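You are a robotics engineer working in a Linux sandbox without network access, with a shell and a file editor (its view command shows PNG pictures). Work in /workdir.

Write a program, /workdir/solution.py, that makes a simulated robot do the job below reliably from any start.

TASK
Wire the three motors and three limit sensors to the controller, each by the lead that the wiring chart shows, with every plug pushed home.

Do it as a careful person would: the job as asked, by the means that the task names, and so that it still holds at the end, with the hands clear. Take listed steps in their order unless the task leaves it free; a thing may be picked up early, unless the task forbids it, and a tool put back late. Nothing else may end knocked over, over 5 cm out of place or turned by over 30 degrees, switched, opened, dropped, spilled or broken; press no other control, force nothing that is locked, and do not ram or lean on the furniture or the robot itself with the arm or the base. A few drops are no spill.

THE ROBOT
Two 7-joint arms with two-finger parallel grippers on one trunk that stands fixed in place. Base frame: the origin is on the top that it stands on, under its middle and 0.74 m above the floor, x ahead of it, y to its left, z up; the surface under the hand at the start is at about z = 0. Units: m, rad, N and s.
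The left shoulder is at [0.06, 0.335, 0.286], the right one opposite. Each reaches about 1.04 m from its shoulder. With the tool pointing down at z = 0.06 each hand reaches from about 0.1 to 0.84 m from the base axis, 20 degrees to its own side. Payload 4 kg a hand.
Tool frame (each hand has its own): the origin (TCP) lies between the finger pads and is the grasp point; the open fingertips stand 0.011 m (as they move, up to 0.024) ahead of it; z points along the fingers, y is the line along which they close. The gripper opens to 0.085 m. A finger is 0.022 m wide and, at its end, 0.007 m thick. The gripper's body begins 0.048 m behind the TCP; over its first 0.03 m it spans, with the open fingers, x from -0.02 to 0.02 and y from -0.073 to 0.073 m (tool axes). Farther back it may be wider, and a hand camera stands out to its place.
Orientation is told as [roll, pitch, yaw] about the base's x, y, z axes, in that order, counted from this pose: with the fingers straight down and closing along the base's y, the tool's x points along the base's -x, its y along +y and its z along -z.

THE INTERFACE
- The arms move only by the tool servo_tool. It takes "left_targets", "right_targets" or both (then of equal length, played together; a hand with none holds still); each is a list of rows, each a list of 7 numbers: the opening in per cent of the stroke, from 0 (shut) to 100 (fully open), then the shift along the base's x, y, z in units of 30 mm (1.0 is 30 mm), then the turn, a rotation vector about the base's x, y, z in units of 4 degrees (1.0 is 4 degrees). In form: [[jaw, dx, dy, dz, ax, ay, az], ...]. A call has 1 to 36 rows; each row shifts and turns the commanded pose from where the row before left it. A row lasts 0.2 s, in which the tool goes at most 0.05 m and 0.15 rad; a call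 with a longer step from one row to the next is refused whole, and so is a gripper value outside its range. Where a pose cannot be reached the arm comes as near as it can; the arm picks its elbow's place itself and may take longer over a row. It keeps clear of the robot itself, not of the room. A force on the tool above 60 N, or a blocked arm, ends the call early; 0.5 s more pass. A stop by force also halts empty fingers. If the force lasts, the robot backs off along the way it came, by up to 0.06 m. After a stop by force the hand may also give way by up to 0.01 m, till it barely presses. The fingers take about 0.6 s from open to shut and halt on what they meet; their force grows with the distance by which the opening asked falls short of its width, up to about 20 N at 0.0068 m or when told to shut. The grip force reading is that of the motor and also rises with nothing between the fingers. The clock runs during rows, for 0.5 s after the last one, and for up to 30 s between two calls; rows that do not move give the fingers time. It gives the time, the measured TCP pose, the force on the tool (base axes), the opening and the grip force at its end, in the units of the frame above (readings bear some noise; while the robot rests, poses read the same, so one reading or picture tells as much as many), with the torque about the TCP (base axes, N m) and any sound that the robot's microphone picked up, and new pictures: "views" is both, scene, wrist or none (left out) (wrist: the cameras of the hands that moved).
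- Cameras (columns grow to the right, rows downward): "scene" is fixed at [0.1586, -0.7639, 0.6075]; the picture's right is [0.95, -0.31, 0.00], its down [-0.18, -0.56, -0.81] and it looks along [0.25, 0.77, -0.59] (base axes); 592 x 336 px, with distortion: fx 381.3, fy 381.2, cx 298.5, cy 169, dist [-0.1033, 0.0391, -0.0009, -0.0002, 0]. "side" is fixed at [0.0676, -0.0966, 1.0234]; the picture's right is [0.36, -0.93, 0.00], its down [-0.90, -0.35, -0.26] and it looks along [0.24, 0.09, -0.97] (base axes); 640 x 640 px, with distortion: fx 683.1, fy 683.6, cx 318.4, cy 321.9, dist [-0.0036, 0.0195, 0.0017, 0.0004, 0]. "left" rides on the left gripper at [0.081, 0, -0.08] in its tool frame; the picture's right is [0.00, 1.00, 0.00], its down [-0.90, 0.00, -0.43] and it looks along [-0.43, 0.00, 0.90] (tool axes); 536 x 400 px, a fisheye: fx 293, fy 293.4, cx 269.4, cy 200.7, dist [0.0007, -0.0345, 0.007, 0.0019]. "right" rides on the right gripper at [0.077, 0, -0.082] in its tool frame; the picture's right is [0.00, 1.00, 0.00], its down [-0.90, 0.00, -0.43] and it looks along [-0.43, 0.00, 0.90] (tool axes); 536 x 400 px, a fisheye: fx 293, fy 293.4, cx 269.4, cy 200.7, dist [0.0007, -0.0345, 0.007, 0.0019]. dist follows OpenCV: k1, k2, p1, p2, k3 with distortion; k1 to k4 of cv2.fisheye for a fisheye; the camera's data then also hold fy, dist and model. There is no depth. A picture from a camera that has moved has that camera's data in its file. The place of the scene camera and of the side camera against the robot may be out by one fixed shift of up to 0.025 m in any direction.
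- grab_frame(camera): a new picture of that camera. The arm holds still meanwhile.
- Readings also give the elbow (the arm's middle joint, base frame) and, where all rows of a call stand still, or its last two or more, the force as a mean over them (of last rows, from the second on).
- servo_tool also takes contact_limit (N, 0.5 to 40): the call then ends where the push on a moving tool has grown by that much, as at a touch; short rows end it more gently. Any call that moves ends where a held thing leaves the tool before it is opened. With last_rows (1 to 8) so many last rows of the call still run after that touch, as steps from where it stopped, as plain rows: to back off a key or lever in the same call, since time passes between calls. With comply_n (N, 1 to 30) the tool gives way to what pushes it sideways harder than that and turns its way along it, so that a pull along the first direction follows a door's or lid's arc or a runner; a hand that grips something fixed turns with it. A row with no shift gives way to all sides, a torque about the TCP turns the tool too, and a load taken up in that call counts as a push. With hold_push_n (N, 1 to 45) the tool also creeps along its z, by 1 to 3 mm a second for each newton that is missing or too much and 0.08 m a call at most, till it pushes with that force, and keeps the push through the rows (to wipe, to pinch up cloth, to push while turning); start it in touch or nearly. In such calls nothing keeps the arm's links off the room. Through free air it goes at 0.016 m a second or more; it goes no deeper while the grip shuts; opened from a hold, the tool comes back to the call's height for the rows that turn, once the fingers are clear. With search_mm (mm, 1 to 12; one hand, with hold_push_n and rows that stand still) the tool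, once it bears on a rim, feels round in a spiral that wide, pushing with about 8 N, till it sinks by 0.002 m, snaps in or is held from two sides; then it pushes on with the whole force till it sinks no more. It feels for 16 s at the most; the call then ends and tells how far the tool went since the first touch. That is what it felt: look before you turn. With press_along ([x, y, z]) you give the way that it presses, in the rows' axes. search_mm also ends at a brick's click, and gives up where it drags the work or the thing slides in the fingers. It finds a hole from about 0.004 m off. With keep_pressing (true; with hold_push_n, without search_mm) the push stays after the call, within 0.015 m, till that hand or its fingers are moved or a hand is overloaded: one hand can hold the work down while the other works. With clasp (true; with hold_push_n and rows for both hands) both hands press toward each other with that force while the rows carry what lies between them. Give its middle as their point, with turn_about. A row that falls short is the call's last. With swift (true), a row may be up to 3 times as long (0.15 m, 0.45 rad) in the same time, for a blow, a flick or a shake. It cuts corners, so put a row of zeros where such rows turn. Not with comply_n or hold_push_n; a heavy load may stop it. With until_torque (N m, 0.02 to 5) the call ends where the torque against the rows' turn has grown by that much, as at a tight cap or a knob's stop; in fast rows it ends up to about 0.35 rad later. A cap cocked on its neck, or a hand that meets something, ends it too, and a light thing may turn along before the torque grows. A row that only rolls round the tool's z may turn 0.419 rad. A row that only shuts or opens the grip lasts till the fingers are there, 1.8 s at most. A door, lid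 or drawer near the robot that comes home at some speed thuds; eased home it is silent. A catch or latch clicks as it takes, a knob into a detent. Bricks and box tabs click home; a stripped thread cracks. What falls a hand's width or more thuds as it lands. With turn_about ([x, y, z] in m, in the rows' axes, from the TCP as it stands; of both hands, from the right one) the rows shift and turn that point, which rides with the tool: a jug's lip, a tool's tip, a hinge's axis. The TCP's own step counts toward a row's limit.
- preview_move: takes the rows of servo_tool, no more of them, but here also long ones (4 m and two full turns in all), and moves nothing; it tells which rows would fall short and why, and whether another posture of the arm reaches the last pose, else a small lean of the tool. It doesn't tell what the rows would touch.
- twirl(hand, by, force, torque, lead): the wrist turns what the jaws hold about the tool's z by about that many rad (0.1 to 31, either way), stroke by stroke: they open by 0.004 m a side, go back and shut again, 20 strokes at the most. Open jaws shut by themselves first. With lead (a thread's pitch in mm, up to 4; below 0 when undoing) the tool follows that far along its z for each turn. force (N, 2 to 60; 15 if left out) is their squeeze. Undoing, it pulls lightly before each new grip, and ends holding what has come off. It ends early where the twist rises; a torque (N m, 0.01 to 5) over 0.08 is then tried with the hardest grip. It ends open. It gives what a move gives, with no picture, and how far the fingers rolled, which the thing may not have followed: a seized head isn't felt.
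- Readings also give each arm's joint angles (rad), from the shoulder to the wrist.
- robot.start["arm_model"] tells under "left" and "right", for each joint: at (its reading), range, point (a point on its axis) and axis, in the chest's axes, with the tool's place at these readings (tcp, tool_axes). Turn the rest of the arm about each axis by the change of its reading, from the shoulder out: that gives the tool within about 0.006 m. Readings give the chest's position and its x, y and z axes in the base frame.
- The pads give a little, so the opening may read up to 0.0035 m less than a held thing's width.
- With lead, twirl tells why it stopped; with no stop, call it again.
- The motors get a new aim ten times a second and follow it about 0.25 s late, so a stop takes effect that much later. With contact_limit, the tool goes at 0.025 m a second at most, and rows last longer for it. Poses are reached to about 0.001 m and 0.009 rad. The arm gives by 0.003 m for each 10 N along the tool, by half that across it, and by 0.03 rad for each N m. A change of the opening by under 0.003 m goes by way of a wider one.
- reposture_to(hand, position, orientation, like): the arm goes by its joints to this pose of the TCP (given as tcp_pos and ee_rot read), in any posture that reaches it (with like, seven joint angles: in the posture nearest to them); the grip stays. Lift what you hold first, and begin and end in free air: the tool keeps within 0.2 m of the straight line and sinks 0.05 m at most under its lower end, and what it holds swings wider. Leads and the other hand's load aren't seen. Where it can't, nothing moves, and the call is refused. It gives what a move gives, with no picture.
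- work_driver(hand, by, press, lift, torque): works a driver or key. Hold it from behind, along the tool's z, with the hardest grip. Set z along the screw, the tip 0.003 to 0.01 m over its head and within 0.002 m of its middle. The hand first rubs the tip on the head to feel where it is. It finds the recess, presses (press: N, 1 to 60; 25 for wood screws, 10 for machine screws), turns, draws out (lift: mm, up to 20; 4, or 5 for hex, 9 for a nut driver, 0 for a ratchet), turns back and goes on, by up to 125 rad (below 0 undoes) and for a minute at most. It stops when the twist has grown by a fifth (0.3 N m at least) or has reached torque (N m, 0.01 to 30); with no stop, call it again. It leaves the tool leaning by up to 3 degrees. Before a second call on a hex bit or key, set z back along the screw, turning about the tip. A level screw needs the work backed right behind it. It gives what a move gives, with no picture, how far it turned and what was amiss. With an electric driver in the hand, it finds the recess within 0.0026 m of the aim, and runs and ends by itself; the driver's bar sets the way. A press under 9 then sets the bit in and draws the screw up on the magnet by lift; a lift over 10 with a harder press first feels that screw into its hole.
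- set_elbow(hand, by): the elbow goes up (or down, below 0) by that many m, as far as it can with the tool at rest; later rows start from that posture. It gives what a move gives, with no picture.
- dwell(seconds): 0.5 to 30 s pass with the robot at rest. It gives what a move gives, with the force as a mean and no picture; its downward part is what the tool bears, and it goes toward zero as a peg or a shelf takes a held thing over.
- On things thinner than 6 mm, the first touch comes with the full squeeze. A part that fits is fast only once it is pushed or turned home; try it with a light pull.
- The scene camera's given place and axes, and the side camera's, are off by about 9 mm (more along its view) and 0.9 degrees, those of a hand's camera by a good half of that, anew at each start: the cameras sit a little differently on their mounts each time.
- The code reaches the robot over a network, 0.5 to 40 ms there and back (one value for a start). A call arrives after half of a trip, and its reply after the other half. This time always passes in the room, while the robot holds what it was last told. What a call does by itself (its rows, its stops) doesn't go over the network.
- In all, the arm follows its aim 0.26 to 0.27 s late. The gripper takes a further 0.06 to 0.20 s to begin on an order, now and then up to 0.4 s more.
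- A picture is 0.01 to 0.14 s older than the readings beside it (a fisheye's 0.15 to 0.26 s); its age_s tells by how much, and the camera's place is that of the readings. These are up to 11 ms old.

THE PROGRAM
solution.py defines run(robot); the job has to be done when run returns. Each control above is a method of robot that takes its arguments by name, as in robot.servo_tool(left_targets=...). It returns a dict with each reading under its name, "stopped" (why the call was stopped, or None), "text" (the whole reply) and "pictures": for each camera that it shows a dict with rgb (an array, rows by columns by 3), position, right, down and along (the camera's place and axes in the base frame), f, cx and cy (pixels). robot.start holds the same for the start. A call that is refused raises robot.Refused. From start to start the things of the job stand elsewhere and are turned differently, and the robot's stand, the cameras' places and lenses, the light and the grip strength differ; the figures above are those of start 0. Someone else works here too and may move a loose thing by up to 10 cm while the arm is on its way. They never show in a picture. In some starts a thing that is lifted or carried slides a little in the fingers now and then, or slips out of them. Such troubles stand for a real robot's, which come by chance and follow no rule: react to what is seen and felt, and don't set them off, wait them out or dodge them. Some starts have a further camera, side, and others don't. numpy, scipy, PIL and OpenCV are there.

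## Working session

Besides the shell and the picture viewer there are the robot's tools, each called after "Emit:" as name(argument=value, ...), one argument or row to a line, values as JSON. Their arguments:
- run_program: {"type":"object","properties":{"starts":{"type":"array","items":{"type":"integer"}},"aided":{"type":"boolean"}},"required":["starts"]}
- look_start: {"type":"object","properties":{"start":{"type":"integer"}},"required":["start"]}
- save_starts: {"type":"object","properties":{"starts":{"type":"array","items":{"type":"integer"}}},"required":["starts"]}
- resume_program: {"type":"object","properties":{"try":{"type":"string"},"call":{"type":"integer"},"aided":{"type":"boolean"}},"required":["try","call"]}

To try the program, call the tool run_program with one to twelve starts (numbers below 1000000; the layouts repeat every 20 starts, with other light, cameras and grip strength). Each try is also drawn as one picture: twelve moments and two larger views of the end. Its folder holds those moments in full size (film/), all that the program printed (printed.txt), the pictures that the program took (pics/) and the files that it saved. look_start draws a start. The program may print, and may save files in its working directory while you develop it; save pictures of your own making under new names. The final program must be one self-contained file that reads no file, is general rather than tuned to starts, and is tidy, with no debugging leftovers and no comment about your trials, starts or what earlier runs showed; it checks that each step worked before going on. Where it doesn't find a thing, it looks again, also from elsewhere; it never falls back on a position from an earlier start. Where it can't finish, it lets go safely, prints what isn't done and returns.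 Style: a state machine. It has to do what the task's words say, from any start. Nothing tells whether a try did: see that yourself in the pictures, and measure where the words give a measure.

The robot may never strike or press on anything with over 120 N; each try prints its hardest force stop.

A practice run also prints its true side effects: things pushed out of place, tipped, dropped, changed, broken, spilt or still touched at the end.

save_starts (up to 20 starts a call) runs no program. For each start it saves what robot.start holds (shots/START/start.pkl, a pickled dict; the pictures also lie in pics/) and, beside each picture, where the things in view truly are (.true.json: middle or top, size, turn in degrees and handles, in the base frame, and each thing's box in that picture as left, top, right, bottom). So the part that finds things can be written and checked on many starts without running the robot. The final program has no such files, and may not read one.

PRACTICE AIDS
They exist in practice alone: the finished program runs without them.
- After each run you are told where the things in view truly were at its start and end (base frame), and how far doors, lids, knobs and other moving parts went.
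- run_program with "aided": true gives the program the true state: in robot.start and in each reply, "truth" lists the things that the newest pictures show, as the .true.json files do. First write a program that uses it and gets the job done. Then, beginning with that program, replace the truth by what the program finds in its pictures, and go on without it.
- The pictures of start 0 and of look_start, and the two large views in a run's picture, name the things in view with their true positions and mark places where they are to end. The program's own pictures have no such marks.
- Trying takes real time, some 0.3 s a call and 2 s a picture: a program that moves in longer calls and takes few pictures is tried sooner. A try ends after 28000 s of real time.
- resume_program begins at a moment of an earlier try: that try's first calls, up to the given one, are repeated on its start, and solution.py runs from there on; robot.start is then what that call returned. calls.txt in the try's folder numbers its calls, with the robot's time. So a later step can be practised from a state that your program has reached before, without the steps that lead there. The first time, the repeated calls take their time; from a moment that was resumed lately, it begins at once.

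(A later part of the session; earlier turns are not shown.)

```bash
cd /workdir; cat src/70_plan.py src/75_bench.py
```

```text
# ---------------------------------------------------------------- grasps

Grasp = namedtuple("Grasp", "cost pose opening")
FAR_HOVER, NEAR_HOVER = 0.075, 0.025     # back along the tool from a grasp
CARRY_HEIGHT = 0.06


def backed(pose, distance):
    return pose.shifted(-distance * pose.R[:, 2])


def lowest_point(pose, opening):
    return pose.apply(hand_outline(opening))[:, 2].min()


def laid(plug):
    """The plug's pose with its sides upright, and flat on the table unless it is clearly propped up."""
    p, pitch = plug.pose.p, -np.arcsin(plug.pose.R[2, 0])
    if p[2] < plug.kind.height / 2 + 0.003 and abs(pitch) < 4 * DEG:
        p, pitch = [p[0], p[1], plug.kind.height / 2], 0.0
    return Pose(p, attitude(plug.pose.yaw, pitch))


class Surroundings:
    """What lies on and beside a plug, on a level grid in the plug's own axes."""

    def __init__(self, sight, plug):
        self.kind, pose = plug.kind, laid(plug)
        local = grid([-0.05, -0.05, 0], 0.002 * EX, 0.002 * EY, 51, 51)
        self.x, self.y, self.side = local[..., 0], abs(local[..., 1]), np.sign(local[..., 1])
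        ground = Pose([*pose.p[:2], 0.004], turn(2, pose.yaw)).apply(local)
        foreign = sight.clutter(ground, [colour for colour in COLOURS if colour != plug.colour])
        foreign = cv2.morphologyEx(foreign, cv2.MORPH_OPEN, np.ones((2, 1)))
        self.cables = np.where(self.y > plug.kind.width / 2 + 0.008, sight.clutter(ground), foreign)
        self.plugs = cv2.morphologyEx(self.cables, cv2.MORPH_OPEN, cv2.getStructuringElement(cv2.MORPH_ELLIPSE, (7, 7)))
        on_top = (abs(self.x) < BODY_LENGTH / 2 - 0.002) & (self.y < plug.kind.width / 2 - 0.002)
        top = pose.apply(local + plug.kind.height / 2 * EZ)
        tinted = np.max([sight.level(colour, top) for colour in TINTS if colour != plug.colour], axis=0) > 0.3
        self.cover = on_top & (sight.level(plug.colour, top) < 0.3) & (tinted | (sight.level("white", top) > 0.9))

    def under_fingers(self, along, opening):
        """The shares of the fingers' way that are taken by cables (right, left), by other plugs, and by things on the plug."""
        band = abs(self.x - along) < FINGER_WIDTH / 2 + 0.002
        beside = band & (self.y > self.kind.width / 2) & (self.y < opening / 2 + FINGER_THICKNESS + 0.002)
        cables = np.array([self.cables[beside & (self.side == side)].mean() for side in (-1, 1)])
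        return cables, self.plugs[beside].mean(), self.cover[band & (self.y < 0.005)].mean()


def grasps(plug, sight, room):
    """Ways to set the fingers round a plug, best first. Near the devices the hand has to lean away."""
    pose, kind, surroundings, found = laid(plug), plug.kind, Surroundings(sight, plug), []
    for along, spare in product((-0.002, -0.008, 0.003), (0.012, 0.007)):
        opening = kind.width + spare
        cables, plugs, cover = surroundings.under_fingers(along, opening)
        hindrance = 2 * cables.sum() + 40 * plugs + 60 * cover + 150 * abs(along + 0.002) + (spare < 0.01)
        corners = hand_outline(opening)
        floor = np.where(np.where(corners[:, 1] < 0, *cables) > 0.04, 0.0065, 0.0015).clip(pose.p[2] - kind.height / 2)
        for tilt, roll in product((5, 11, 22, 32, -15, -28), (0, -8, 8, -15, 15)):
            hand = pose @ Pose(along * EX, turn(0, roll * DEG) @ turn(1, -tilt * DEG) @ TOOL_DOWN)
            hand = backed(hand, np.max(floor - hand.apply(corners)[:, 2]) / -hand.R[2, 2])
            bite = kind.height / 2 - pose.inverse().apply(hand.apply(FINGERTIP * EZ))[2]
            gap = room.hand_gap(hand.p, hand.R, opening)
            cost = (hindrance + 0.12 * abs(roll) + 0.04 * abs(tilt - 11) + 500 * max(0.009 - bite, 0)
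                    + 500 * max(0.004 - gap, 0))
            if gap > 0.0015 and bite > 0.0035 and cost < 10:
                found.append(Grasp(cost, hand, opening))
    return sorted(found, key=lambda grasp: grasp.cost)


def swing(start, goal, pivot):
    """The turn that takes a plug from one pose to another without curling its cable, which comes from a pivot."""
    before, after = heading(start.p[:2] - pivot), heading(goal.p[:2] - pivot)
    return wrap(goal.yaw - after) + wrap(after - before) - wrap(start.yaw - before)


def carry_path(start, goal, pivot, face):
    """The poses of a plug on its way to above a goal: up, slackening its cable, and clear of the devices."""
    clear = np.array([face - 0.075, np.inf, np.inf])
    lifted = np.minimum(np.r_[start.p[:2] + 0.02 * unit(pivot - start.p[:2]), CARRY_HEIGHT], clear)
    above = np.r_[goal.p[:2], CARRY_HEIGHT]
    arrival = np.minimum(above, clear)
    halfway = Pose((lifted + arrival) / 2, turn(2, swing(start, goal, pivot) / 2) @ start.R)
    return [start.shifted(0.025 * EZ), Pose(lifted, start.R), halfway, Pose(arrival, goal.R), Pose(above, goal.R)]
# ---------------------------------------------------------------- choosing the next move

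# A move takes a plug to a goal: a socket's seat, or a place on the table. Its cable comes from the pivot.
Move = namedtuple("Move", "cost plug goal socket pivot")
# A stroke rakes a cable aside with the shut fingers, from behind a spot on it along that pose's y.
Stroke = namedtuple("Stroke", "cost colour spot length")
Plan = namedtuple("Plan", "cost hand move grasp poses")


class Bench:
    """What is known of the leads, and which move comes next.

    A wired lead hangs in a loop in front of its sockets. A loose lead caught under such a loop
    would tear it out when it is wired in turn, so the loop's ground is cleared first.
    """
    MOST_SHIFTS, MOST_FAILURES = 7, 10          # for one lead
    TETHER = 0.31                               # from where a plugged lead meets the table to its free plug

    def __init__(self, room, chart):
        self.room, self.chart = room, chart
        self.kinds = {colour: self.sockets(colour)[0].kind for colour in chart}
        self.leads, self.sight, self.grasps = {}, None, {}
        self.shifts, self.failures, self.troubles = Counter(), Counter(), []

    def sockets(self, colour):
        return [socket for socket in SOCKETS if self.chart[socket.line] == colour]

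    def open_sockets(self, colour):
        return [socket for socket in self.sockets(colour) if socket not in self.room.filled]

    def seats(self, colour):
        return [seat(self.room.row, socket) for socket in self.sockets(colour) if socket in self.room.filled]

    def wanted(self):
        return [colour for colour in self.chart if self.open_sockets(colour) and self.failures[colour] < self.MOST_FAILURES]

    def update(self, table):
        self.leads = table.leads(self.kinds, {colour: self.seats(colour) for colour in self.chart})
        self.sight, self.grasps = table.overview, {}

    def note_trouble(self, plug):
        self.failures[plug.colour] += 1
        self.troubles.append(plug)

    def troubles_at(self, colour, places):
        return sum(norm(places - plug.pose.p[:2]) < 0.02 for plug in self.troubles if plug.colour == colour)

    # ---- costs, for many places at once

    def intrusion(self, colour, points):
        """How far points lie within the ground that a lead will cover once it is wired."""
        ys = [self.room.middle + socket.offset for socket in self.sockets(colour)]
        radius = np.ptp(ys) / 2
        centre = self.room.face - BODY_LENGTH - BOOT_LENGTH - (CABLE_LENGTH - np.pi * radius) / 2
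        return radius + 0.022 - np.hypot((centre - points[..., 0]).clip(0), points[..., 1] - np.mean(ys))

    def awkwardness(self, colour, places):
        """The cost of a plug lying at each of the places, to be taken later."""
        room, (x, y) = self.room, places.T
        others = [lead for lead in self.leads.values() if lead.colour != colour]
        cables = np.vstack([np.zeros((0, 2))] + [lead.line for lead in others])
        plugs = [plug.pose.p[:2] for lead in others for plug in lead.plugs if plug]
        beyond = np.max([room.middle - 0.34 - y, y - room.edge + 0.08, max(room.face - 0.32, 0.14) - x], axis=0)
        return (200 * beyond.clip(0) + 5 * ramp(room.face - x, 0.065, 0.025)
                + 2 * ramp(nearest(places, cables), 0.03, 0.012) + 3 * ramp(nearest(places, plugs), 0.05, 0.025)
                + 3 * ramp(nearest(places, room.columns), 0.22, 0.12) + 3 * self.troubles_at(colour, places))

    def crossings(self, colours, start, goals):
        """The cost of the ways from a start to each goal passing the leads of these colours."""
        ways = start + np.linspace(0, 1, 24)[:, None, None] * (goals - start)
        return sum((4 if self.open_sockets(colour) else 12) * (nearest(ways, self.leads[colour].line).min(0) < 0.013)
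                   for colour in colours)

    def outcome(self, lead, index, goals, target):
        """The cost of how a lead will lie when one point of its line is taken to each of the goals."""
        arcs, anchored = arc_lengths(lead.line), bool(self.seats(lead.colour))
        cost, line = 2 * norm(goals - lead.line[index]), []
        for end, length, fixed in ((lead.line[0], arcs[index], anchored), (lead.line[-1], arcs[-1] - arcs[index], False)):
            span = norm(end - goals)
            trailing = goals + unit(end - goals) * np.minimum(span, length)[:, None]
            line.append(goals + np.linspace(0, 1, 18)[:, None, None] * (trailing - goals))
            if fixed:
                cost += np.where(span > length - 0.04, np.inf, 10 * (length - 0.1 - span).clip(0))
            else:
                cost += 25 * (length - 0.015 - span).clip(0) + self.awkwardness(lead.colour, trailing)
                cost += 3 * norm(trailing - end) * (length > 0.01)
        line = np.vstack(line)
        for other in self.leads.values():
            if other is lead:
                continue
            wired, plugs = not self.open_sockets(other.colour), [plug.pose.p[:2] for plug in other.plugs if plug]
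            cost += 3 * ramp(nearest(line, plugs).min(0), 0.035, 0.02)
            cost += (1.5 if other.colour == target else 0.4) * (nearest(line, other.line).min(0) < 0.012)
            if not anchored:
                depth = (self.intrusion(other.colour, line).max(0) + 0.015).clip(0)
                urgent = other.colour == target or (wired and other.colour in lead.covers)
                cost += 50 * depth + 3 * ramp(depth, 0, 0.015) if urgent else (4 if wired else 8) * depth
        return cost

    # ---- the moves that a lead offers

    def wirings(self, lead):
        row, sockets = self.room.row, self.open_sockets(lead.colour)
        for (end, plug), socket in product(enumerate(lead.plugs), sockets):
            if plug is None:
                continue
            goal, pivot = seat(row, socket), lead.line[end - 1]
            foot = goal.p[:2] - [0.085, 0]
            cost = float(np.sum(self.crossings(lead.covers, plug.pose.p[:2], foot[None])))
            if len(sockets) == 1:
                pivot = np.array([self.room.face, self.seats(lead.colour)[0].p[1]])
            else:
                tail = foot + unit(pivot - foot) * min(norm(pivot - foot), self.TETHER)
                second = seat(row, sockets[sockets[0] is socket])
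                later = swing(Pose([*tail, 0], turn(2, heading(tail - foot))), second, np.array([self.room.face, foot[1]]))
                cost += (20 * (self.TETHER - norm(tail - foot)) + self.awkwardness(lead.colour, tail[None])[0]
                         + 6 * max(abs(later) - 140 * DEG, 0))
            yield Move(cost + 6 * max(abs(swing(plug.pose, goal, pivot)) - 140 * DEG, 0), plug, goal, socket, pivot)

    def shiftings(self, lead, target):
        places = grid([self.room.face - 0.33, self.room.middle - 0.34, 0], 0.015 * EX, 0.02 * EY, 17, 38)[..., :2].reshape(-1, 2)
        for end, plug in enumerate(lead.plugs):
            if plug is None:
                continue
            start, pivot = plug.pose.p[:2], lead.line[end - 1]
            costs = (self.outcome(lead, -end, places, target) + self.crossings(lead.covers, start, places)
                     + 2 * abs(wrap(heading(places - pivot) - heading(start - pivot))) ** 2)
            costs[norm(places - start) < 0.04] = np.inf
            for _ in range(6):
                best = costs.argmin()
                goal = Pose([*places[best], lead.kind.height / 2], turn(2, heading(places[best] - pivot)))
                if np.isfinite(costs[best]):
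                    yield Move(costs[best] + len(lead.covers), plug, goal, None, pivot)
                costs[norm(places - places[best]) < 0.035] = np.inf

    def strokes(self, lead, target):
        arcs, others = arc_lengths(lead.line), [colour for colour in self.leads if colour != lead.colour]
        for arc, side, length in product(np.arange(0.05, arcs[-1] - 0.045, 0.03), (-1, 1), (0.06, 0.1)):
            behind, index, ahead = np.searchsorted(arcs, arc + np.array([-0.02, 0, 0.02]))
            spot = Pose([*lead.line[index], 0], turn(2, heading(side * (lead.line[ahead] - lead.line[behind]))))
            start, goal = spot.apply([-0.012 * EY, length * EY])[:, :2]
            cost = self.outcome(lead, index, goal[None], target) + 0.7 * self.crossings(others, start, goal[None])
            if np.isfinite(cost[0]) and goal[0] < self.room.face - 0.04:
                yield Stroke(cost[0] + 4, lead.colour, spot, length)

    # ---- what the hands can do of them

    def route(self, move, grasp):
        """The hand's poses from above a plug till it is at its goal; None where the hand would not fit in."""
        hold = laid(move.plug).inverse() @ grasp.pose
        hold = Pose(np.zeros(3), turn(0, -np.arctan2(hold.R[2, 1], hold.R[1, 1]))) @ hold
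        last = move.goal @ hold
        if self.room.hand_gap(last.p, last.R, grasp.opening) < 0.003:
            return None
        path = carry_path(grasp.pose @ hold.inverse(), move.goal.shifted(-0.02 * EX * bool(move.socket)), move.pivot, self.room.face)
        return [backed(grasp.pose, FAR_HOVER), grasp.pose] + [pose @ hold for pose in path if not is_seated(move)] + [last]

    def plan_move(self, move, options, hands):
        """The cheapest of the grasps with which one of the hands can make a move; or None."""
        best = None
        for extra, hand in zip((0.0, 1.5), hands):
            tried = Counter()
            for grasp in options:
                cost, lean = move.cost + 0.5 * (grasp.cost + extra), tuple(grasp.pose.R[:, 2].round(1))
                if len(tried) == 12 or (best and cost > best.cost):
                    break
                poses = not tried[lean] and self.route(move, grasp)
                if poses and all(hand.arm.reaches(pose) for pose in poses):
                    tried[lean] += 1
                    if hand.ways(poses, grasp.opening):
                        best = Plan(cost, hand, move, grasp, poses)
                        break
        return best

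    def plan_stroke(self, stroke, hands):
        """Sets the fingers down behind the cable as far as the devices allow, leaning no more than they call for."""
        for reach, lean, yaw in product((0.012, 0.008, 0.004, 0.0), (0, 15, 30, 38), (0, 180)):
            down = Pose(np.zeros(3), turn(0, -lean * DEG) @ turn(2, yaw * DEG) @ TOOL_DOWN)
            edge = down.apply(FINGERTIP * EZ) + FINGER_THICKNESS * turn(0, -lean * DEG) @ EY
            down = stroke.spot @ down.shifted(-edge - reach * EY)
            if self.room.hand_gap(down.p, down.R, 0) > 0.002:
                end = down.shifted((stroke.length + reach) * stroke.spot.R[:, 1])
                poses = [backed(down, 0.05), down, end, end.shifted(0.05 * EZ)]
                for hand in hands:
                    if self.room.hand_gap(end.p, end.R, 0) > 0.005 and hand.ways(poses, 0):
                        return Plan(stroke.cost + 200 * (0.012 - reach), hand, stroke, None, poses)
        return None

    def within_reach(self, pose, hands):
        """Whether a plug that lies so could be taken for wiring."""
        return any(hand.ways([hand_pose([*pose.p[:2], 0.028], pose.yaw, tilt * DEG)], 0.02)
                   for tilt, hand in product((11, 30), hands))

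    def best_plan(self, moves, hands):
        best = None
        for move in sorted(moves, key=lambda move: move.cost)[:60]:
            if best and move.cost > best.cost - 0.5:
                break
            if isinstance(move, Stroke):
                plan = self.plan_stroke(move, hands)
            elif self.troubles_at(move.plug.colour, move.plug.pose.p[:2]) < 2:
                if move.plug not in self.grasps:
                    self.grasps[move.plug] = grasps(move.plug, self.sight, self.room)
                useful = self.grasps[move.plug] and (move.socket or self.within_reach(move.goal, hands))
                plan = self.plan_move(move, self.grasps[move.plug], hands) if useful else None
            else:
                plan = None
            if plan and (best is None or plan.cost < best.cost):
                best = plan
        return best

    def clearing(self, leads, target, hands):
        """The best way to move one of these leads."""
        return self.best_plan([move for lead in leads if self.shifts[lead.colour] < self.MOST_SHIFTS
                               for move in (*self.shiftings(lead, target), *self.strokes(lead, target))], hands)

    def intruders(self, lead):
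        return [other for other in self.leads.values()
                if other is not lead and not self.seats(other.colour) and self.intrusion(lead.colour, other.line).max() > 0]

    def next_plan(self, hands):
        """Works on the lead that is readiest: clears its ground, frees its plugs, and wires it."""
        def unreadiness(lead):
            return (3 * len(self.intruders(lead)) + 2 * len(lead.covers) + 2 * self.failures[lead.colour]
                    + 0.5 * min([10] + [move.cost for move in self.wirings(lead)]) - 20 * len(self.seats(lead.colour)))
        for lead in sorted((self.leads[colour] for colour in self.wanted() if colour in self.leads), key=unreadiness):
            plan = self.clearing(self.intruders(lead), lead.colour, hands) or self.best_plan(self.wirings(lead), hands)
            dbg("target", lead.colour, round(unreadiness(lead), 1), [other.colour for other in self.intruders(lead)], plan and round(plan.cost, 1))  #DEV
            if plan is None or (plan.cost > 11 and getattr(plan.move, "socket", None)):
                covers = [self.leads[colour] for colour in lead.covers if not self.seats(colour)]
                plan = self.clearing([lead, *covers], lead.colour, hands) or plan
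            if plan:
                return plan
        return None


def is_seated(move):
    """Whether the move's plug already sits in its socket."""
    return move.socket is not None and norm(move.plug.pose.p - move.goal.p) < 0.015
```

```bash
cd /workdir; cat src/80_job.py; cat dev/rec.py dev/build.sh
```

```text
# ---------------------------------------------------------------- the state machine

class State(Enum):
    (FIND_DEVICES, CALIBRATE, READ_CHART, SURVEY, CHOOSE, APPROACH, GRASP, CARRY, INSERT, RELEASE,
     PUT_DOWN, TUG, VERIFY, PUSH_HOME, RECOVER, PARK, DONE) = range(17)


class Wiring:
    """Each state is a method of the same name, which returns the next state or raises a Hitch."""
    MOST_FAILURES = 9       # for one lead
    MOST_HITCHES = 60

    def __init__(self, robot):
        self.readings = dict(robot.start)
        self.left, self.right = (Hand(robot, name, self.readings) for name in HANDS)
        self.left.other, self.right.other = self.right, self.left
        self.hand = self.right          # the one at work; the other one is parked
        self.room = self.row = self.chart = None
        self.sight, self.loose = None, []       # from the last survey
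        self.plug = self.socket = self.taking = self.grip = None
        self.failures, self.troubles, self.hitches = Counter(), [], 0
        self.checked = set()

    def run(self):
        state = State.FIND_DEVICES
        while state is not State.DONE:
            try:
                dbg("STATE", state.name)  #DEV
                state = getattr(self, state.name.lower())()
            except Hitch as hitch:
                print(f"{state.name}: {hitch}")
                self.hitches += 1
                if state is State.PARK:
                    state = State.DONE
                elif self.chart is None or self.hitches > self.MOST_HITCHES:
                    state = State.PARK
                else:
                    state = State.SURVEY if state is State.RECOVER else State.RECOVER
        missing = [socket.name for socket in SOCKETS if socket not in self.checked]
        print(f"Not done: no plug is known to be home in {', '.join(missing)}." if missing else "All twelve plugs are home.")

    # ---- what the states share

    def set_room(self, room):
        self.room = self.left.room = self.right.room = room

    def seat(self, socket):
        """The pose of a plug that is home in a socket."""
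        return self.row @ Pose([-BODY_LENGTH / 2, socket.offset, 0], np.eye(3))

    def sockets_of(self, colour):
        return [socket for socket in SOCKETS if self.chart[socket.line] == colour]

    def open_sockets(self, colour):
        return [socket for socket in self.sockets_of(colour) if socket not in self.room.filled]

    def anchor(self, colour):
        """The pose of the lead's plug that is already home, if there is one."""
        return next((self.seat(socket) for socket in self.sockets_of(colour) if socket in self.room.filled), None)

    def use(self, hand):
        if hand is not self.hand:
            self.hand.park()
            self.hand = hand
        return hand

    def look_from(self, *poses, opening=STROKE / 3):
        """A view from the first of these poses that a hand can reach, or None."""
        for hand, pose in product((self.hand, self.hand.other), poses):
            if hand.ways([pose], opening) and self.use(hand).go_to([pose], opening):
                return hand.look()
        return None

    def fail(self, reason):
        """Notes where the plug in work gave trouble, and ends the step."""
        self.failures[self.plug.colour] += 1
        self.troubles.append(self.plug)
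        raise Hitch(f"{self.plug.colour} plug: {reason}")

    def troubles_with(self, plug):
        return sum(other.colour == plug.colour and norm(other.pose.p - plug.pose.p) < 0.02 for other in self.troubles)

    def route(self, plug, socket, grasp):
        """The hand's poses from above a plug till it is home; None where the hand would not fit in."""
        start, seat = laid(plug), self.seat(socket)
        hold = start.inverse() @ grasp.pose
        hold = Pose(np.zeros(3), turn(0, -np.arctan2(hold.R[2, 1], hold.R[1, 1]))) @ hold
        home = seat @ hold
        if self.room.hand_gap(home.p, home.R, grasp.opening) < 0.003:
            return None
        path = carry_path(grasp.pose @ hold.inverse(), seat.shifted(-0.02 * EX), self.anchor(plug.colour), self.room.face)
        return [backed(grasp.pose, FAR_HOVER), grasp.pose] + [pose @ hold for pose in path] + [home]

    def plan(self, plug, socket, sight, hands):
        options = grasps(plug, Surroundings(sight, plug), self.room)
        return first_feasible(hands, options, lambda grasp: self.route(plug, socket, grasp))

    def measure_grip(self, spread, doubt):
        """Finds the plug between the fingers. Tells whether it is still there."""
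        sight, kind = Sight(self.hand.look(), self.room), self.plug.kind
        if self.hand.width < 0.008:
            return False
        pose, score = fit_plug([sight], self.plug.colour, kind, self.hand.pose @ self.grip,
                               [spread, 0.0006, spread, 0, 30 * spread, 0.01], [doubt, 0.001, doubt, 1, 50 * doubt, 0.02])
        grip = self.hand.pose.inverse() @ pose
        dbg("grip", round(score, 2), self.hand.width, "change", six(self.grip.inverse() @ grip), "is", six(Pose(-FINGERTIP * EZ, TOOL_DOWN).inverse() @ grip), sights=[sight], plug=self.plug._replace(pose=pose))  #DEV
        if score > 0.35:
            self.grip = grip
        return score > 0.35

    def let_go(self):
        """Opens the fingers a little and backs away."""
        self.hand.glide(opening=min(self.hand.width + 0.011, STROKE), rest=4)
        self.grip = None
        self.hand.move(backed(self.hand.pose, 0.035))

    def seat_gap(self, sight, socket):
        """How far the socket's plug stands out from home; None where it is not seen there."""
        seat, colour = self.seat(socket), self.chart[socket.line]
        pose, score = fit_plug([sight], colour, socket.kind, seat, [0.003, 0.0006, 0, 0, 0, 0.01], [0.02, 0.001, 1, 1, 1, 0.02])
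        dbg("seat", socket.name, round(score, 2), six(seat.inverse() @ pose), sights=[sight], plug=Plug(colour, socket.kind, pose))  #DEV
        return seat.p[0] - pose.p[0] if score > 0.4 else None

    # ---- the states

    def find_devices(self):
        views = [self.left.view(), self.right.view()]
        for lift in (0.05, 0.05, None):
            score, face, middle = max(find_row(view) for view in views)
            edge = find_table_edge(views[0], (face, middle)) if score > 0.6 else None
            if edge is not None or lift is None:
                break
            views = [hand.look(hand.pose.shifted(lift * EZ)) for hand in (self.left, self.right)]
        if score <= 0.6:
            raise Hitch("the controller is not to be seen")
        dbg("row", score, face, middle, edge)  #DEV
        self.set_room(Room(face, middle, middle + ROW_SPAN[1] + 0.1 if edge is None else edge))
        self.left.parked, self.right.parked = self.left.q, self.right.q
        return State.CALIBRATE

    def calibrate(self):
        room, rows = self.room, []
        self.hand = self.left if room.middle > 0.1 else self.right
        for hand in (self.hand.other, self.hand):
            self.use(hand)
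            y, pictures = np.clip(0.3 * hand.arm.shoulder[1], room.middle - 0.22, room.middle + 0.2), []
            for back, turned in ((0.06, 35), (0.08, 22), (0.05, 15)):
                poses = [hand_pose([room.face - back, y - 0.04 * side, 0.08 + 0.02 * abs(side)], side * turned * DEG, 12 * DEG)
                         for side in (-1, 0, 1)]
                if hand.go_to(poses, STROKE):
                    pictures += [hand.look(pose).picture for pose in poses]
                    result = calibrate(pictures, room)
                    if result:
                        break
            else:
                raise Hitch(f"the {hand.name} camera does not make out the sockets")
            rows.append(result[0])
            hand.row, hand.mount = result
            dbg("calibrated", hand.name, six(hand.row), six(hand.mount))  #DEV
        self.row = rows[-1]
        self.set_room(Room(*self.row.p[:2], room.edge))
        return State.READ_CHART

    def read_chart(self):
        for back, aside, height, tilt in ((0.02, 0, 0.2, 30), (0, 0.02, 0.33, 10), (0.03, 0.02, 0.25, 35)):
            pose = hand_pose([self.room.face - back, self.room.middle + aside, height], 0, tilt * DEG)
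            view = self.look_from(pose, opening=STROKE)
            self.chart = view and read_chart(view, self.room)
            if self.chart:
                print("The chart shows:", ", ".join(f"{s.name} {self.chart[s.line]}" for s in SOCKETS if not s.on_controller))
                return State.SURVEY
        raise Hitch("the chart cannot be read")

    def survey(self):
        """Looks for the loose plugs from above, and from nearer by where some are missing."""
        self.plug, room = None, self.room
        wanted = [c for c in COLOURS if self.open_sockets(c) and self.failures[c] < self.MOST_FAILURES]
        if not wanted:
            return State.VERIFY
        low, high = [room.face - 0.42, room.middle - 0.42], [room.face - 0.005, room.middle + 0.45]
        found, self.sight = [], None
        for back, aside, height in ((0.2, 0, 0.33), (0.1, 0.17, 0.2), (0.1, -0.17, 0.2), (0.22, 0.2, 0.24), (0.22, -0.2, 0.24)):
            place = [room.face - back, room.middle + aside, height]
            view = self.look_from(*[hand_pose(place, yaw * DEG) for yaw in (0, 15, -15)])
            if view is None:
                continue
            sight = Sight(view, room)
            self.sight = self.sight or sight
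            for colour in wanted:
                kind, anchor = self.sockets_of(colour)[0].kind, self.anchor(colour)
                for score, pose in find_plugs(sight, colour, kind, low, high):
                    seated = anchor is not None and norm(np.cross(anchor.p - pose.p, unit(view.pose.p - pose.p))) < 0.018
                    if score > 0.45 and not seated:
                        found.append((score, Plug(colour, kind, pose)))
            self.loose = []
            for _, plug in sorted(found, key=lambda entry: 0.1 * self.troubles_with(entry[1]) - entry[0]):
                same = [other for other in self.loose if other.colour == plug.colour]
                if len(same) < len(self.open_sockets(plug.colour)) and all(norm(o.pose.p - plug.pose.p) > 0.02 for o in same):
                    self.loose.append(plug)
            dbg("survey", [(p.colour, round(s, 2), *(1000 * (p.pose.p - self.row.p)[:2]).round(), round(p.pose.yaw / DEG)) for s, p in found], survey=sight, plugs=self.loose)  #DEV
            if len(self.loose) == sum(len(self.open_sockets(colour)) for colour in wanted):
                break
        return State.CHOOSE

    def socket_for(self, plug):
        """A lead's left plug goes to its left socket."""
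        sockets = sorted(self.open_sockets(plug.colour), key=lambda socket: socket.offset)
        twins = [other for other in self.loose if other.colour == plug.colour and other is not plug]
        is_left = plug.pose.p[1] > twins[0].pose.p[1] if twins else plug.pose.yaw > 0
        return sockets[-1] if is_left else sockets[0]

    def choose(self):
        """Picks the plug nearest to the devices, where wired leads would soon cover it."""
        def postponement(plug):
            seat = self.seat(self.socket_for(plug)).p
            buried = sum(abs(other.pose.p[1] - seat[1]) < 0.05 and other.pose.p[0] > seat[0] - 0.09
                         for other in self.loose if other is not plug)
            return 40 * min(self.room.face - plug.pose.p[0], 0.25) + 5 * buried + 4 * self.troubles_with(plug)
        best, self.taking = np.inf, None
        for plug in sorted(self.loose, key=postponement):
            if postponement(plug) < best and self.troubles_with(plug) < 2:
                plan = self.plan(plug, self.socket_for(plug), self.sight, (self.hand, self.hand.other))
                dbg("option", plug.colour, round(postponement(plug), 1), plan and (round(plan.cost, 1), plan.hand.name))  #DEV
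                if plan and postponement(plug) + 0.4 * plan.cost < best:
                    best, self.taking, self.plug = postponement(plug) + 0.4 * plan.cost, plan, plug
        if self.taking is None:
            return State.TUG
        self.socket = self.socket_for(self.plug)
        return State.APPROACH

    def approach(self):
        """Looks at the plug from two heights, and fits the grasp to what is seen."""
        hand, sights = self.use(self.taking.hand), []
        self.row = hand.row
        dbg("take", self.plug.colour, "to", self.socket.name, hand.name)  #DEV
        for hover in (FAR_HOVER, NEAR_HOVER):
            grasp = self.taking.grasp
            hand.go_to([backed(grasp.pose, hover)] + self.route(self.plug, self.socket, grasp)[1:], grasp.opening)
            sights.append(Sight(hand.look(), self.room))
            spread = [0.003, 0.003, 0.002, 0.05, 0.06, 0.08] if len(sights) == 2 else [0.004, 0.004, 0, 0, 0, 0.1]
            pose, score = fit_plug(sights, self.plug.colour, self.plug.kind, self.plug.pose, spread)
            dbg("close", round(score, 2), six(self.plug.pose.inverse() @ pose), six(pose), sights=sights, plug=self.plug._replace(pose=pose))  #DEV
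            if score < 0.42:
                self.fail("it is not where it was seen")
            self.plug = self.plug._replace(pose=pose)
            self.taking = self.plan(self.plug, self.socket, sights[0], (hand,))
            if self.taking is None:
                self.fail("there is no way to take it as it lies")
        return State.GRASP

    def grasp(self):
        hand, grasp, kind = self.hand, self.taking.grasp, self.plug.kind
        hover, pose = backed(grasp.pose, NEAR_HOVER), laid(self.plug)
        hand.go_to([hover] + self.route(self.plug, self.socket, grasp)[1:], grasp.opening)
        hand.settle(hover, 0.0008)
        touched = hand.glide(grasp.pose, step=0.0028, rest=1, contact_limit=4)
        dbg("down", round(grasp.cost, 1), grasp.opening, six(pose.inverse() @ grasp.pose @ Pose(FINGERTIP * EZ, TOOL_DOWN)), "err", six(grasp.pose.inverse() @ hand.pose), "low", lowest_point(hand.pose, hand.width), touched)  #DEV
        if hand.pose.apply(FINGERTIP * EZ)[2] > pose.p[2] + kind.height / 2 - 0.002:
            self.fail("something is in the fingers' way")
        hand.glide(opening=0, rest=3)
        local = hand.pose.inverse() @ pose
        self.grip = Pose(local.p * [1, 0, 1], turn(1, np.arctan2(-local.R[2, 0], local.R[0, 0])))
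        dbg("shut", hand.width, self.readings[hand.name + "_wrist_force"], self.readings[hand.name + "_gripper_force"])  #DEV
        if not kind.width - 0.0035 < hand.width < kind.width + 0.0015 or not self.measure_grip(0.0015, 0.001):
            self.let_go()
            self.fail("the fingers did not take it squarely")
        return State.CARRY

    def before_socket(self, distance):
        """The hand's pose with the plug's tip so far from the socket."""
        return self.seat(self.socket).shifted(-(self.plug.kind.tip_length + distance) * self.row.R[:, 0]) @ self.grip.inverse()

    def carry(self):
        hand, front = self.hand, self.before_socket(0.007)
        path = carry_path(hand.pose @ self.grip, front @ self.grip, self.anchor(self.plug.colour), self.room.face)
        hand.move(*[pose @ self.grip.inverse() for pose in path], step=0.025)
        dbg("carried", hand.width, self.readings[hand.name + "_wrist_force"])  #DEV
        if not self.measure_grip(0.003, 0.002):
            self.fail("it has left the fingers")
        return State.INSERT

    def insert(self):
        """Presses the plug in, feeling for the opening, till it clicks or is seen to be home."""
        hand, kind = self.hand, self.plug.kind
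        for search in (4, 6, 8):
            home = self.before_socket(-kind.tip_length)
            if self.room.hand_gap(home.p, home.R, kind.width) < 0.001:
                break
            hand.move(self.before_socket(0.005))
            hand.settle(self.before_socket(0.004), 0.0007)
            aim = hand.pose  #DEV
            hand.glide(rest=5, hold_push_n=15, press_along=self.row.R[:, 0].tolist(), search_mm=search)
            clicked, short = "snap" in self.readings["text"], home.p[0] - hand.pose.p[0]
            dbg("pressed", clicked, "short", round(short * 1000, 1), "moved", six(Pose(hand.pose.p - aim.p, hand.pose.R @ aim.R.T)), self.readings[hand.name + "_wrist_force"], self.readings["stopped"])  #DEV
            if clicked or short < 0.002:
                return State.RELEASE
            hand.move(hand.pose.shifted((self.before_socket(0.008).p[0] - hand.pose.p[0]) * EX))
            if not self.measure_grip(0.003, 0.003):
                break
        self.fail("it does not go in")

    def release(self):
        self.let_go()
        gap = self.seat_gap(Sight(self.hand.look(), self.room), self.socket)
        if gap is None:
            self.fail("it did not stay in its socket")
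        self.room.filled.add(self.socket)
        print(f"{self.socket.name}: {self.plug.colour} plug in")
        return State.PUSH_HOME if gap > 0.0015 else State.SURVEY

    def push_home(self):
        return State.SURVEY

    def put_down(self):
        """Lays the plug on a free spot nearby."""
        hand, held = self.hand, self.hand.pose @ self.grip
        spots, cover = free_spots(self.sight, self.room)
        order = np.argsort(norm(spots - held.p) + 0.5 * cover + (spots[:, 0] > self.room.face - 0.11))
        for spot in spots[order[:40]]:
            goal = Pose([*spot[:2], self.plug.kind.height / 2 + 0.002], turn(2, held.yaw))
            path = [pose @ self.grip.inverse() for pose in carry_path(held, goal, None, self.room.face)]
            down = goal @ self.grip.inverse()
            down = down.shifted(max(0.002 - lowest_point(down, self.plug.kind.width), 0) * EZ)
            if np.isfinite(hand.strain(hand.q[None], [hand.pose, *path, down], 0.02)[0]):
                hand.move(*path, down.shifted(0.02 * EZ), step=0.025)
                hand.glide(down, step=0.003, contact_limit=4)
                break
        self.let_go()
        return State.SURVEY

    def tug(self):
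        dbg("TUG wanted")  #DEV
        return State.VERIFY

    def verify(self):
        """Looks at all sockets from near by."""
        self.checked = set()
        for first in range(0, len(SOCKETS), 3):
            group = SOCKETS[first:first + 3]
            view = self.look_from(hand_pose(self.seat(group[1]).p + [-0.02, 0, 0.1], 0, 10 * DEG), opening=STROKE)
            sight = Sight(view, self.room)
            for socket in group:
                gap = self.seat_gap(sight, socket)
                if gap is not None and gap < 0.0015:
                    self.checked.add(socket)
        return State.PARK

    def recover(self):
        """Gets the hand empty and up."""
        if self.grip is not None and self.hand.width > 0.008 and self.failures[self.plug.colour] <= self.MOST_FAILURES:
            return State.PUT_DOWN
        if self.hand.opening < 0.01:
            self.let_go()
        self.hand.glide(backed(self.hand.pose, max(0.1 - self.hand.pose.p[2], 0)))
        return State.SURVEY

    def park(self):
        if self.hand.opening < 0.01:
            self.let_go()
        if self.room:
            self.hand.park()
        return State.DONE


def run(robot):
    Wiring(robot).run()


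import pickle as _pk, time as _tm, traceback as _tb, builtins as _bi
_run = run
_REC = None
def six(P):
    return '(' + ' '.join(f'{v:.1f}' for v in P.p * 1000) + ' | ' + ' '.join(f'{v:.1f}' for v in Rotation.from_matrix(P.R).as_euler('xyz', degrees=True)) + ')'
def _draw(img, view, pose, kind, k=1, col=(255, 0, 255), off=(0, 0)):
    pts, n, w, b = plug_outline(kind, (view.pose.p - pose.p) @ pose.R)
    for u in view.project(pose.apply(pts)):
        cv2.circle(img, tuple(((u - off + 0.5) * k * 16 - 8).astype(int)), 16, col, -1, cv2.LINE_AA, 4)
def dbg(*a, sights=None, plug=None, survey=None, plugs=()):
    r = _REC
    if r is None: return
    np.set_printoptions(precision=4, suppress=True, linewidth=250, legacy='1.25')
    _bi.print(f'[{r.n} {r.t:.0f}s]', *[round(float(x), 4) if isinstance(x, (float, np.floating)) else x for x in a], file=r.log, flush=True)
    if sights:
        v = sights[-1].view; c = v.project(plug.pose.p).round().astype(int); h = 70
        im = cv2.resize(cv2.getRectSubPix(v.rgb, (2 * h + 1, 2 * h + 1), (float(np.clip(c[0], 0, 535)), float(np.clip(c[1], 0, 399)))), None, fx=2, fy=2, interpolation=cv2.INTER_CUBIC)
        _draw(im, v, plug.pose, plug.kind, 2, off=c - h)
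        cv2.putText(im, f'{r.n} {a[0]} {a[1]}', (3, 14), 0, 0.5, (255, 255, 0), 1, cv2.LINE_AA)
        r.k += 1; cv2.imwrite(f'd_{r.n:04d}_{r.k:03d}_{a[0]}.jpg', im[..., ::-1])
    if survey:
        room = survey.room; P = grid([room.face + 0.03, room.middle + 0.46, 0.007], -0.001 * EY, -0.001 * EX, 920, 420)
        im = survey.view.sample(P)
        for p in plugs:
            u = lambda q: (int((room.middle + 0.46 - q[1]) * 1000), int((room.face + 0.03 - q[0]) * 1000))
            cv2.arrowedLine(im, u(p.pose.p), u(p.pose.apply([0.04, 0, 0])), (255, 0, 255), 1, cv2.LINE_AA)
        cv2.putText(im, f'{r.n}', (3, 410), 0, 0.7, (255, 255, 0), 1, cv2.LINE_AA)
        cv2.imwrite(f's_{r.n:04d}.jpg', im[..., ::-1])
class _Rec:
    def __init__(s, robot):
        s.r = robot; s.start = robot.start; s.Refused = robot.Refused; s.f = open('rec.pkl', 'wb'); s.n = 0; s.t = 0; s.k = 0
        s.log = open('log.txt', 'w')
        _pk.dump(('start', {}, dict(robot.start)), s.f)
    def __getattr__(s, name):
        def call(**k):
            s.n += 1
            try: r = getattr(s.r, name)(**k)
            except s.Refused as e:
                _pk.dump((name, k, str(e)), s.f); s.f.flush(); dbg('REFUSED', name, e); raise
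            s.t = r.get('t', s.t)
            heard = [l for l in r.get('text', '').split('\n') if 'heard' in l]
            if heard or r.get('stopped'): dbg('   ', name, heard, (r.get('stopped') or '')[:90])
            _pk.dump((name, k, dict(r)), s.f); s.f.flush()
            return r
        return call
def run(robot):
    global print, _REC
    _REC = rec = _Rec(robot); t0 = _tm.time()
    def print(*a):
        dbg('PRINT', *a)
        if not str(a[0]).endswith('plug in') and 'chart shows' not in str(a[0]): _bi.print(f'[{rec.n}]', *[str(x)[:1500 if 'Trace' in str(x) else 110] for x in a])
    try: _run(rec)
    except Exception: print(_tb.format_exc())
    print(f'sim {rec.t:.0f} real {_tm.time() - t0:.0f} cpu {_tm.process_time():.0f}')
#!/bin/bash
# usage: build.sh (dev build) | build.sh final
cd /workdir
python3 - "$@" <<'P'
import sys,glob
final='final' in sys.argv
parts=[open(f).read().strip('\n') for f in sorted(glob.glob('src/*.py'))+[a for a in sys.argv[1:] if a!='final']+([] if final else ['dev/rec.py'])]
text='\n\n\n'.join(parts)+'\n'
if final: text=''.join(l for l in text.splitlines(True) if not l.rstrip().endswith('#DEV'))
open('solution.py','w').write(text)
P
python3 -m py_compile solution.py && wc -l solution.py
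```

```bash
cd /workdir; cat dev/lib.py dev/t18.py dev/t16.py dev/sv.py dev/ed.py; ls runs dev
```

```text
import glob,pickle,json,os,sys,time
exec(compile('\n\n'.join(open(f).read() for f in sorted(glob.glob('/workdir/src/*.py'))),'sol','exec'))
np.set_printoptions(precision=3,suppress=True,linewidth=220)
ROWS={**{s:(0.4745,-0.06) for s in (0,1,3,4,9,11,12,14,15,17,18)},2:(0.4745,0.035),13:(0.4745,0.035),5:(0.4245,0.19),6:(0.4745,0.19),7:(0.4245,0.39),8:(0.4745,0.24),10:(0.4245,0.34),16:(0.4745,0.34),19:(0.4745,0.39)}
def start(s): return pickle.load(open(f'/workdir/shots/{s}/start.pkl','rb'))
def truth(s):
    P={}
    for c in ('side','scene','left','right'):
        try: d=json.load(open(f'/workdir/shots/{s}/pics/000_{c}.true.json'))
        except: continue
        for t in d['things']:
            if 'plug' in t['name']: P[(t['name'],*t['centre'])]=(t['name'].split()[0],np.array(t['centre']),wrap((t['yaw']+90)*DEG))
    return list(P.values())
class Fake:
    """kinematic stand-in"""
    class Refused(Exception): pass
    def __init__(s,n):
        s.start=start(n); s.r={k:v for k,v in s.start.items()}; s.t=0; s.log=[]
        chest=Pose(s.r["chest position"],np.array(s.r["chest axes"]).T)
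        s.arms={h:Arm(s.start['arm_model'][h],chest) for h in HANDS}
    def set(s,h,q):
        _,_,p,R=s.arms[h].chain(q); s.r[h+'_joint angles']=q; s.r[h+'_tcp_pos']=p; s.r[h+'_ee_rot']=Rotation.from_matrix(R@TOOL_DOWN).as_euler('xyz'); s.r['t']=s.t
        return dict(s.r)
    def servo_tool(s,**k):
        h='left' if 'left_targets' in k else 'right'; q=np.array(s.r[h+'_joint angles']); _,_,p,R=s.arms[h].chain(q); P=[]
        for r in k[h+'_targets']:
            p=p+np.array(r[1:4])*0.03; R=from_rotvec(np.array(r[4:])*4*DEG)@R; P.append(Pose(p,R))
        s.t+=0.2*len(P)+0.5; s.log.append(f's{len(P)}')
        return s.set(h,s.arms[h].follow(q[None],P+P[-1:]*2)[-1,0])
    def reposture_to(s,hand,position,orientation,like):
        d=abs(np.array(like)-s.r[hand+'_joint angles']).max()/0.35; s.t+=d+0.5; s.log.append(f'R{d:.0f}')
        return s.set(hand,np.array(like))
def hands(robot,room):
    rd=dict(robot.start); H={h:Hand(robot,h,rd) for h in HANDS}
    H['left'].other,H['right'].other=H['right'],H['left']
    for h in H.values(): h.room=room
    return H
KIND={c:(BLADE if c in('red','green','blue') else PIN) for c in COLOURS}
def draw(img,view,pose,kind,k=1,col=(255,0,255),off=(0,0)):
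    pts,n,w,b=plug_outline(kind,(view.pose.p-pose.p)@pose.R)
    for u in view.project(pose.apply(pts)):
        cv2.circle(img,tuple(((u-off+0.5)*k*16-8).astype(int)),int(1.0*16*max(1,k/4)),col,-1,cv2.LINE_AA,4)
def crop(view,pose,kind,half=60,k=4,txt=''):
    c=view.project(pose.p).round().astype(int); o=c-half
    im=cv2.getRectSubPix(view.rgb,(2*half+1,2*half+1),(float(c[0]),float(c[1]))); im=cv2.resize(im,None,fx=k,fy=k,interpolation=cv2.INTER_CUBIC)
    draw(im,view,pose,kind,k,off=o)
    for i,l in enumerate(txt.split('\n')): cv2.putText(im,l,(3,14+14*i),0,0.45,(255,255,0),1,cv2.LINE_AA)
    return im
def mont(ims,cols,f='/workdir/v/a.png'):
    ims=list(ims); ims+=[ims[0]*0]*(-len(ims)%cols)
    cv2.imwrite(f,np.vstack([np.hstack(ims[i:i+cols]) for i in range(0,len(ims),cols)])[...,::-1])
def record(d):
    if not os.path.exists(d): d=glob.glob(f'/workdir/runs/{int(d):03d}_*')[0]
    out=[]; f=open(d+'/rec.pkl','rb')
    while True:
        try: out.append(pickle.load(f))
        except EOFError: return out
def six(P): return '(' + ' '.join(f'{v:.1f}' for v in P.p * 1000) + ' | ' + ' '.join(f'{v:.1f}' for v in Rotation.from_matrix(P.R).as_euler('xyz', degrees=True)) + ')'
def dbg(*a,**k): print(*a)
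COLS=np.array([[.06,.336],[.06,-.336]])
BGR={'red':(255,60,60),'green':(60,255,60),'blue':(80,140,255),'purple':(230,100,255),'yellow':(255,255,0),'white':(255,255,255)}
def surveys():
    out={}
    for d in sorted(glob.glob('/workdir/runs/009_*')+glob.glob('/workdir/runs/011_*')):
        if os.path.exists(d+'/view0.34.pkl'):
            out[int(d.split('start')[1])%20]=[pickle.load(open(d+f'/view{h}.pkl','rb')) for h in (0.34,0.38)]
    for s,(row,V) in pickle.load(open('/workdir/dev/chart.pkl','rb')).items():
        out.setdefault(s,[(*V[2],row[0],row[1],row[1]+.46)]*2)
    return {s:[Sight(View(p,Pose(a,b)),Room(f,m,e,COLS)) for p,a,b,f,m,e in v] for s,v in sorted(out.items())}
def ortho(sight,leads=(),txt='',k=700):
    room=sight.room; P=grid([room.face+0.02,room.middle+0.45,0.005],-EY/k,-EX/k,int(.88*k),int(.39*k)); im=sight.view.sample(P)
    u=lambda q:np.stack([(room.middle+0.45-q[...,1])*k,(room.face+0.02-q[...,0])*k],-1).round().astype(np.int32)
    for i,l in enumerate(leads):
        if l is None: continue
        cv2.polylines(im,[u(l.line)],False,(0,0,0),1,cv2.LINE_AA)
        for p in l.plugs:
            if p: cv2.arrowedLine(im,tuple(u(p.pose.p)),tuple(u(p.pose.apply([.04,0,0]))),(255,0,255),1,cv2.LINE_AA)
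        cv2.putText(im,'<'+''.join(c[0] for c in l.covers),(40+i*70,im.shape[0]-4),0,0.55,BGR[l.colour],1,cv2.LINE_AA)
    cv2.putText(im,txt,(3,im.shape[0]-4),0,0.55,(0,255,255),1,cv2.LINE_AA)
    return im,u
from lib import *
import lib
ims=[]
for s,v in surveys().items():
    t=time.time(); sight=v[int(sys.argv[1])]; T=Table(sight); T.add(sight,KIND); t1=time.time()-t; log=[]
    lib.dbg=lambda *a:log.append(f'{a[1][0]}{a[3]}:'+','.join(f'{c[0]}{x}' for c,x in a[2].items()))
    L=[T.lead(c,KIND[c],[]) for c in COLOURS]; print(s,round(t1,1),round(time.time()-t-t1,1),' '.join(log))
    ims.append(ortho(sight,L,str(s))[0])
mont(ims,3)
from lib import *
import lib
for s in range(20):
    F=Fake(s); f,m=ROWS[s]; room=Room(f,m,m+.46); W=Wiring(F); W.set_room(room); W.row=Pose([f,m,SOCKET_HEIGHT],np.eye(3))
    Hand.view=lambda s:type('V',(),{'picture':None})
    lib.calibrate=lambda p,r:(W.row,Pose(np.zeros(3),np.eye(3))); lib.dbg=lambda *a,**k:None
    t=time.time()
    try:
        W.calibrate(); F.log.append('|')
        for p in (hand_pose([f-.02,m,.2],0,30*DEG),hand_pose([f-.17,m,.36])):
            F.log.append(str(W.look_from(p) and W.hand.name))
        for k in range(2):
            W.use(W.hand.other); F.log.append(W.hand.name+str(W.hand.go_to([hand_pose([f-.1,m+(.2 if W.hand is W.left else -.2),.1],(1 if W.hand is W.left else -1)*1.5,.2)],.03)))
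    except Hitch as e: F.log.append(str(e))
    print(s,f,m,' '.join(F.log),round(F.t),round(time.time()-t,1),W.left.arm.chain(W.left.parked)[2])
import sys,glob,cv2,numpy as np
# sv.py run start kind(s|d) [from to] [scale]
d=f'/workdir/runs/{int(sys.argv[1]):03d}_start{sys.argv[2]}'; kind=sys.argv[3]
lo,hi=(int(sys.argv[4]),int(sys.argv[5])) if len(sys.argv)>5 else (0,9999)
fs=[f for f in sorted(glob.glob(f'{d}/{kind[0]}_*.jpg')) if lo<=int(f.split('/')[-1][2:6])<=hi and kind[1:] in f.split('/')[-1]]
ims=[cv2.imread(f) for f in fs]
if kind[0]=='s':
    k=0.68 if len(ims)>6 else 1; cols=3 if len(ims)>6 else 2
    ims=[cv2.resize(i,None,fx=k,fy=k,interpolation=cv2.INTER_AREA) for i in ims][:18]
else: cols=min(7,len(ims)); ims=ims[:35]
ims+=[ims[0]*0]*(-len(ims)%cols)
cv2.imwrite('/workdir/v/a.png',np.vstack([np.hstack(ims[i:i+cols]) for i in range(0,len(ims),cols)])); print(len(fs))
def sub(f,a,b):
    f='/workdir/src/'+[n for n in __import__('os').listdir('/workdir/src') if n.startswith(str(f))][0]
    s=open(f).read(); assert s.count(a)==1,(f,s.count(a),a); open(f,'w').write(s.replace(a,b))
def between(f,a,b,new):
    f='/workdir/src/'+[n for n in __import__('os').listdir('/workdir/src') if n.startswith(str(f))][0]
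    s=open(f).read(); i=s.index(a); j=s.index(b,i+len(a)) if b else len(s); open(f,'w').write(s[:i]+new+s[j:])
dev:
ba0.py
base.py
build.sh
cam.py
chart.pkl
e1.py
e2.py
e3.py
e4.py
e5.py
ed.py
kin0.py
lib.py
mont.py
pairs.pkl
rec.py
sv.py
t1.py
t10.py
t11.py
t12.py
t13.py
t14.py
t15.py
t16.py
t17.py
t18.py
t2.py
t3.py
t4.py
t5.py
t6.py
t7.py
t8.py
t9.py
x_survey.py

runs:
002_start4
003_start0
004_start0
005_start0
006_start0
007_start0
007_start13
007_start7
007_start8
008_start0
008_start13
008_start7
008_start8
009_start20
009_start21
009_start22
009_start23
009_start24
009_start25
009_start26
009_start27
009_start28
009_start29
009_start30
009_start31
010_start22
011_start21
011_start32
011_start34
011_start35
011_start36
011_start37
011_start38
011_start39
```

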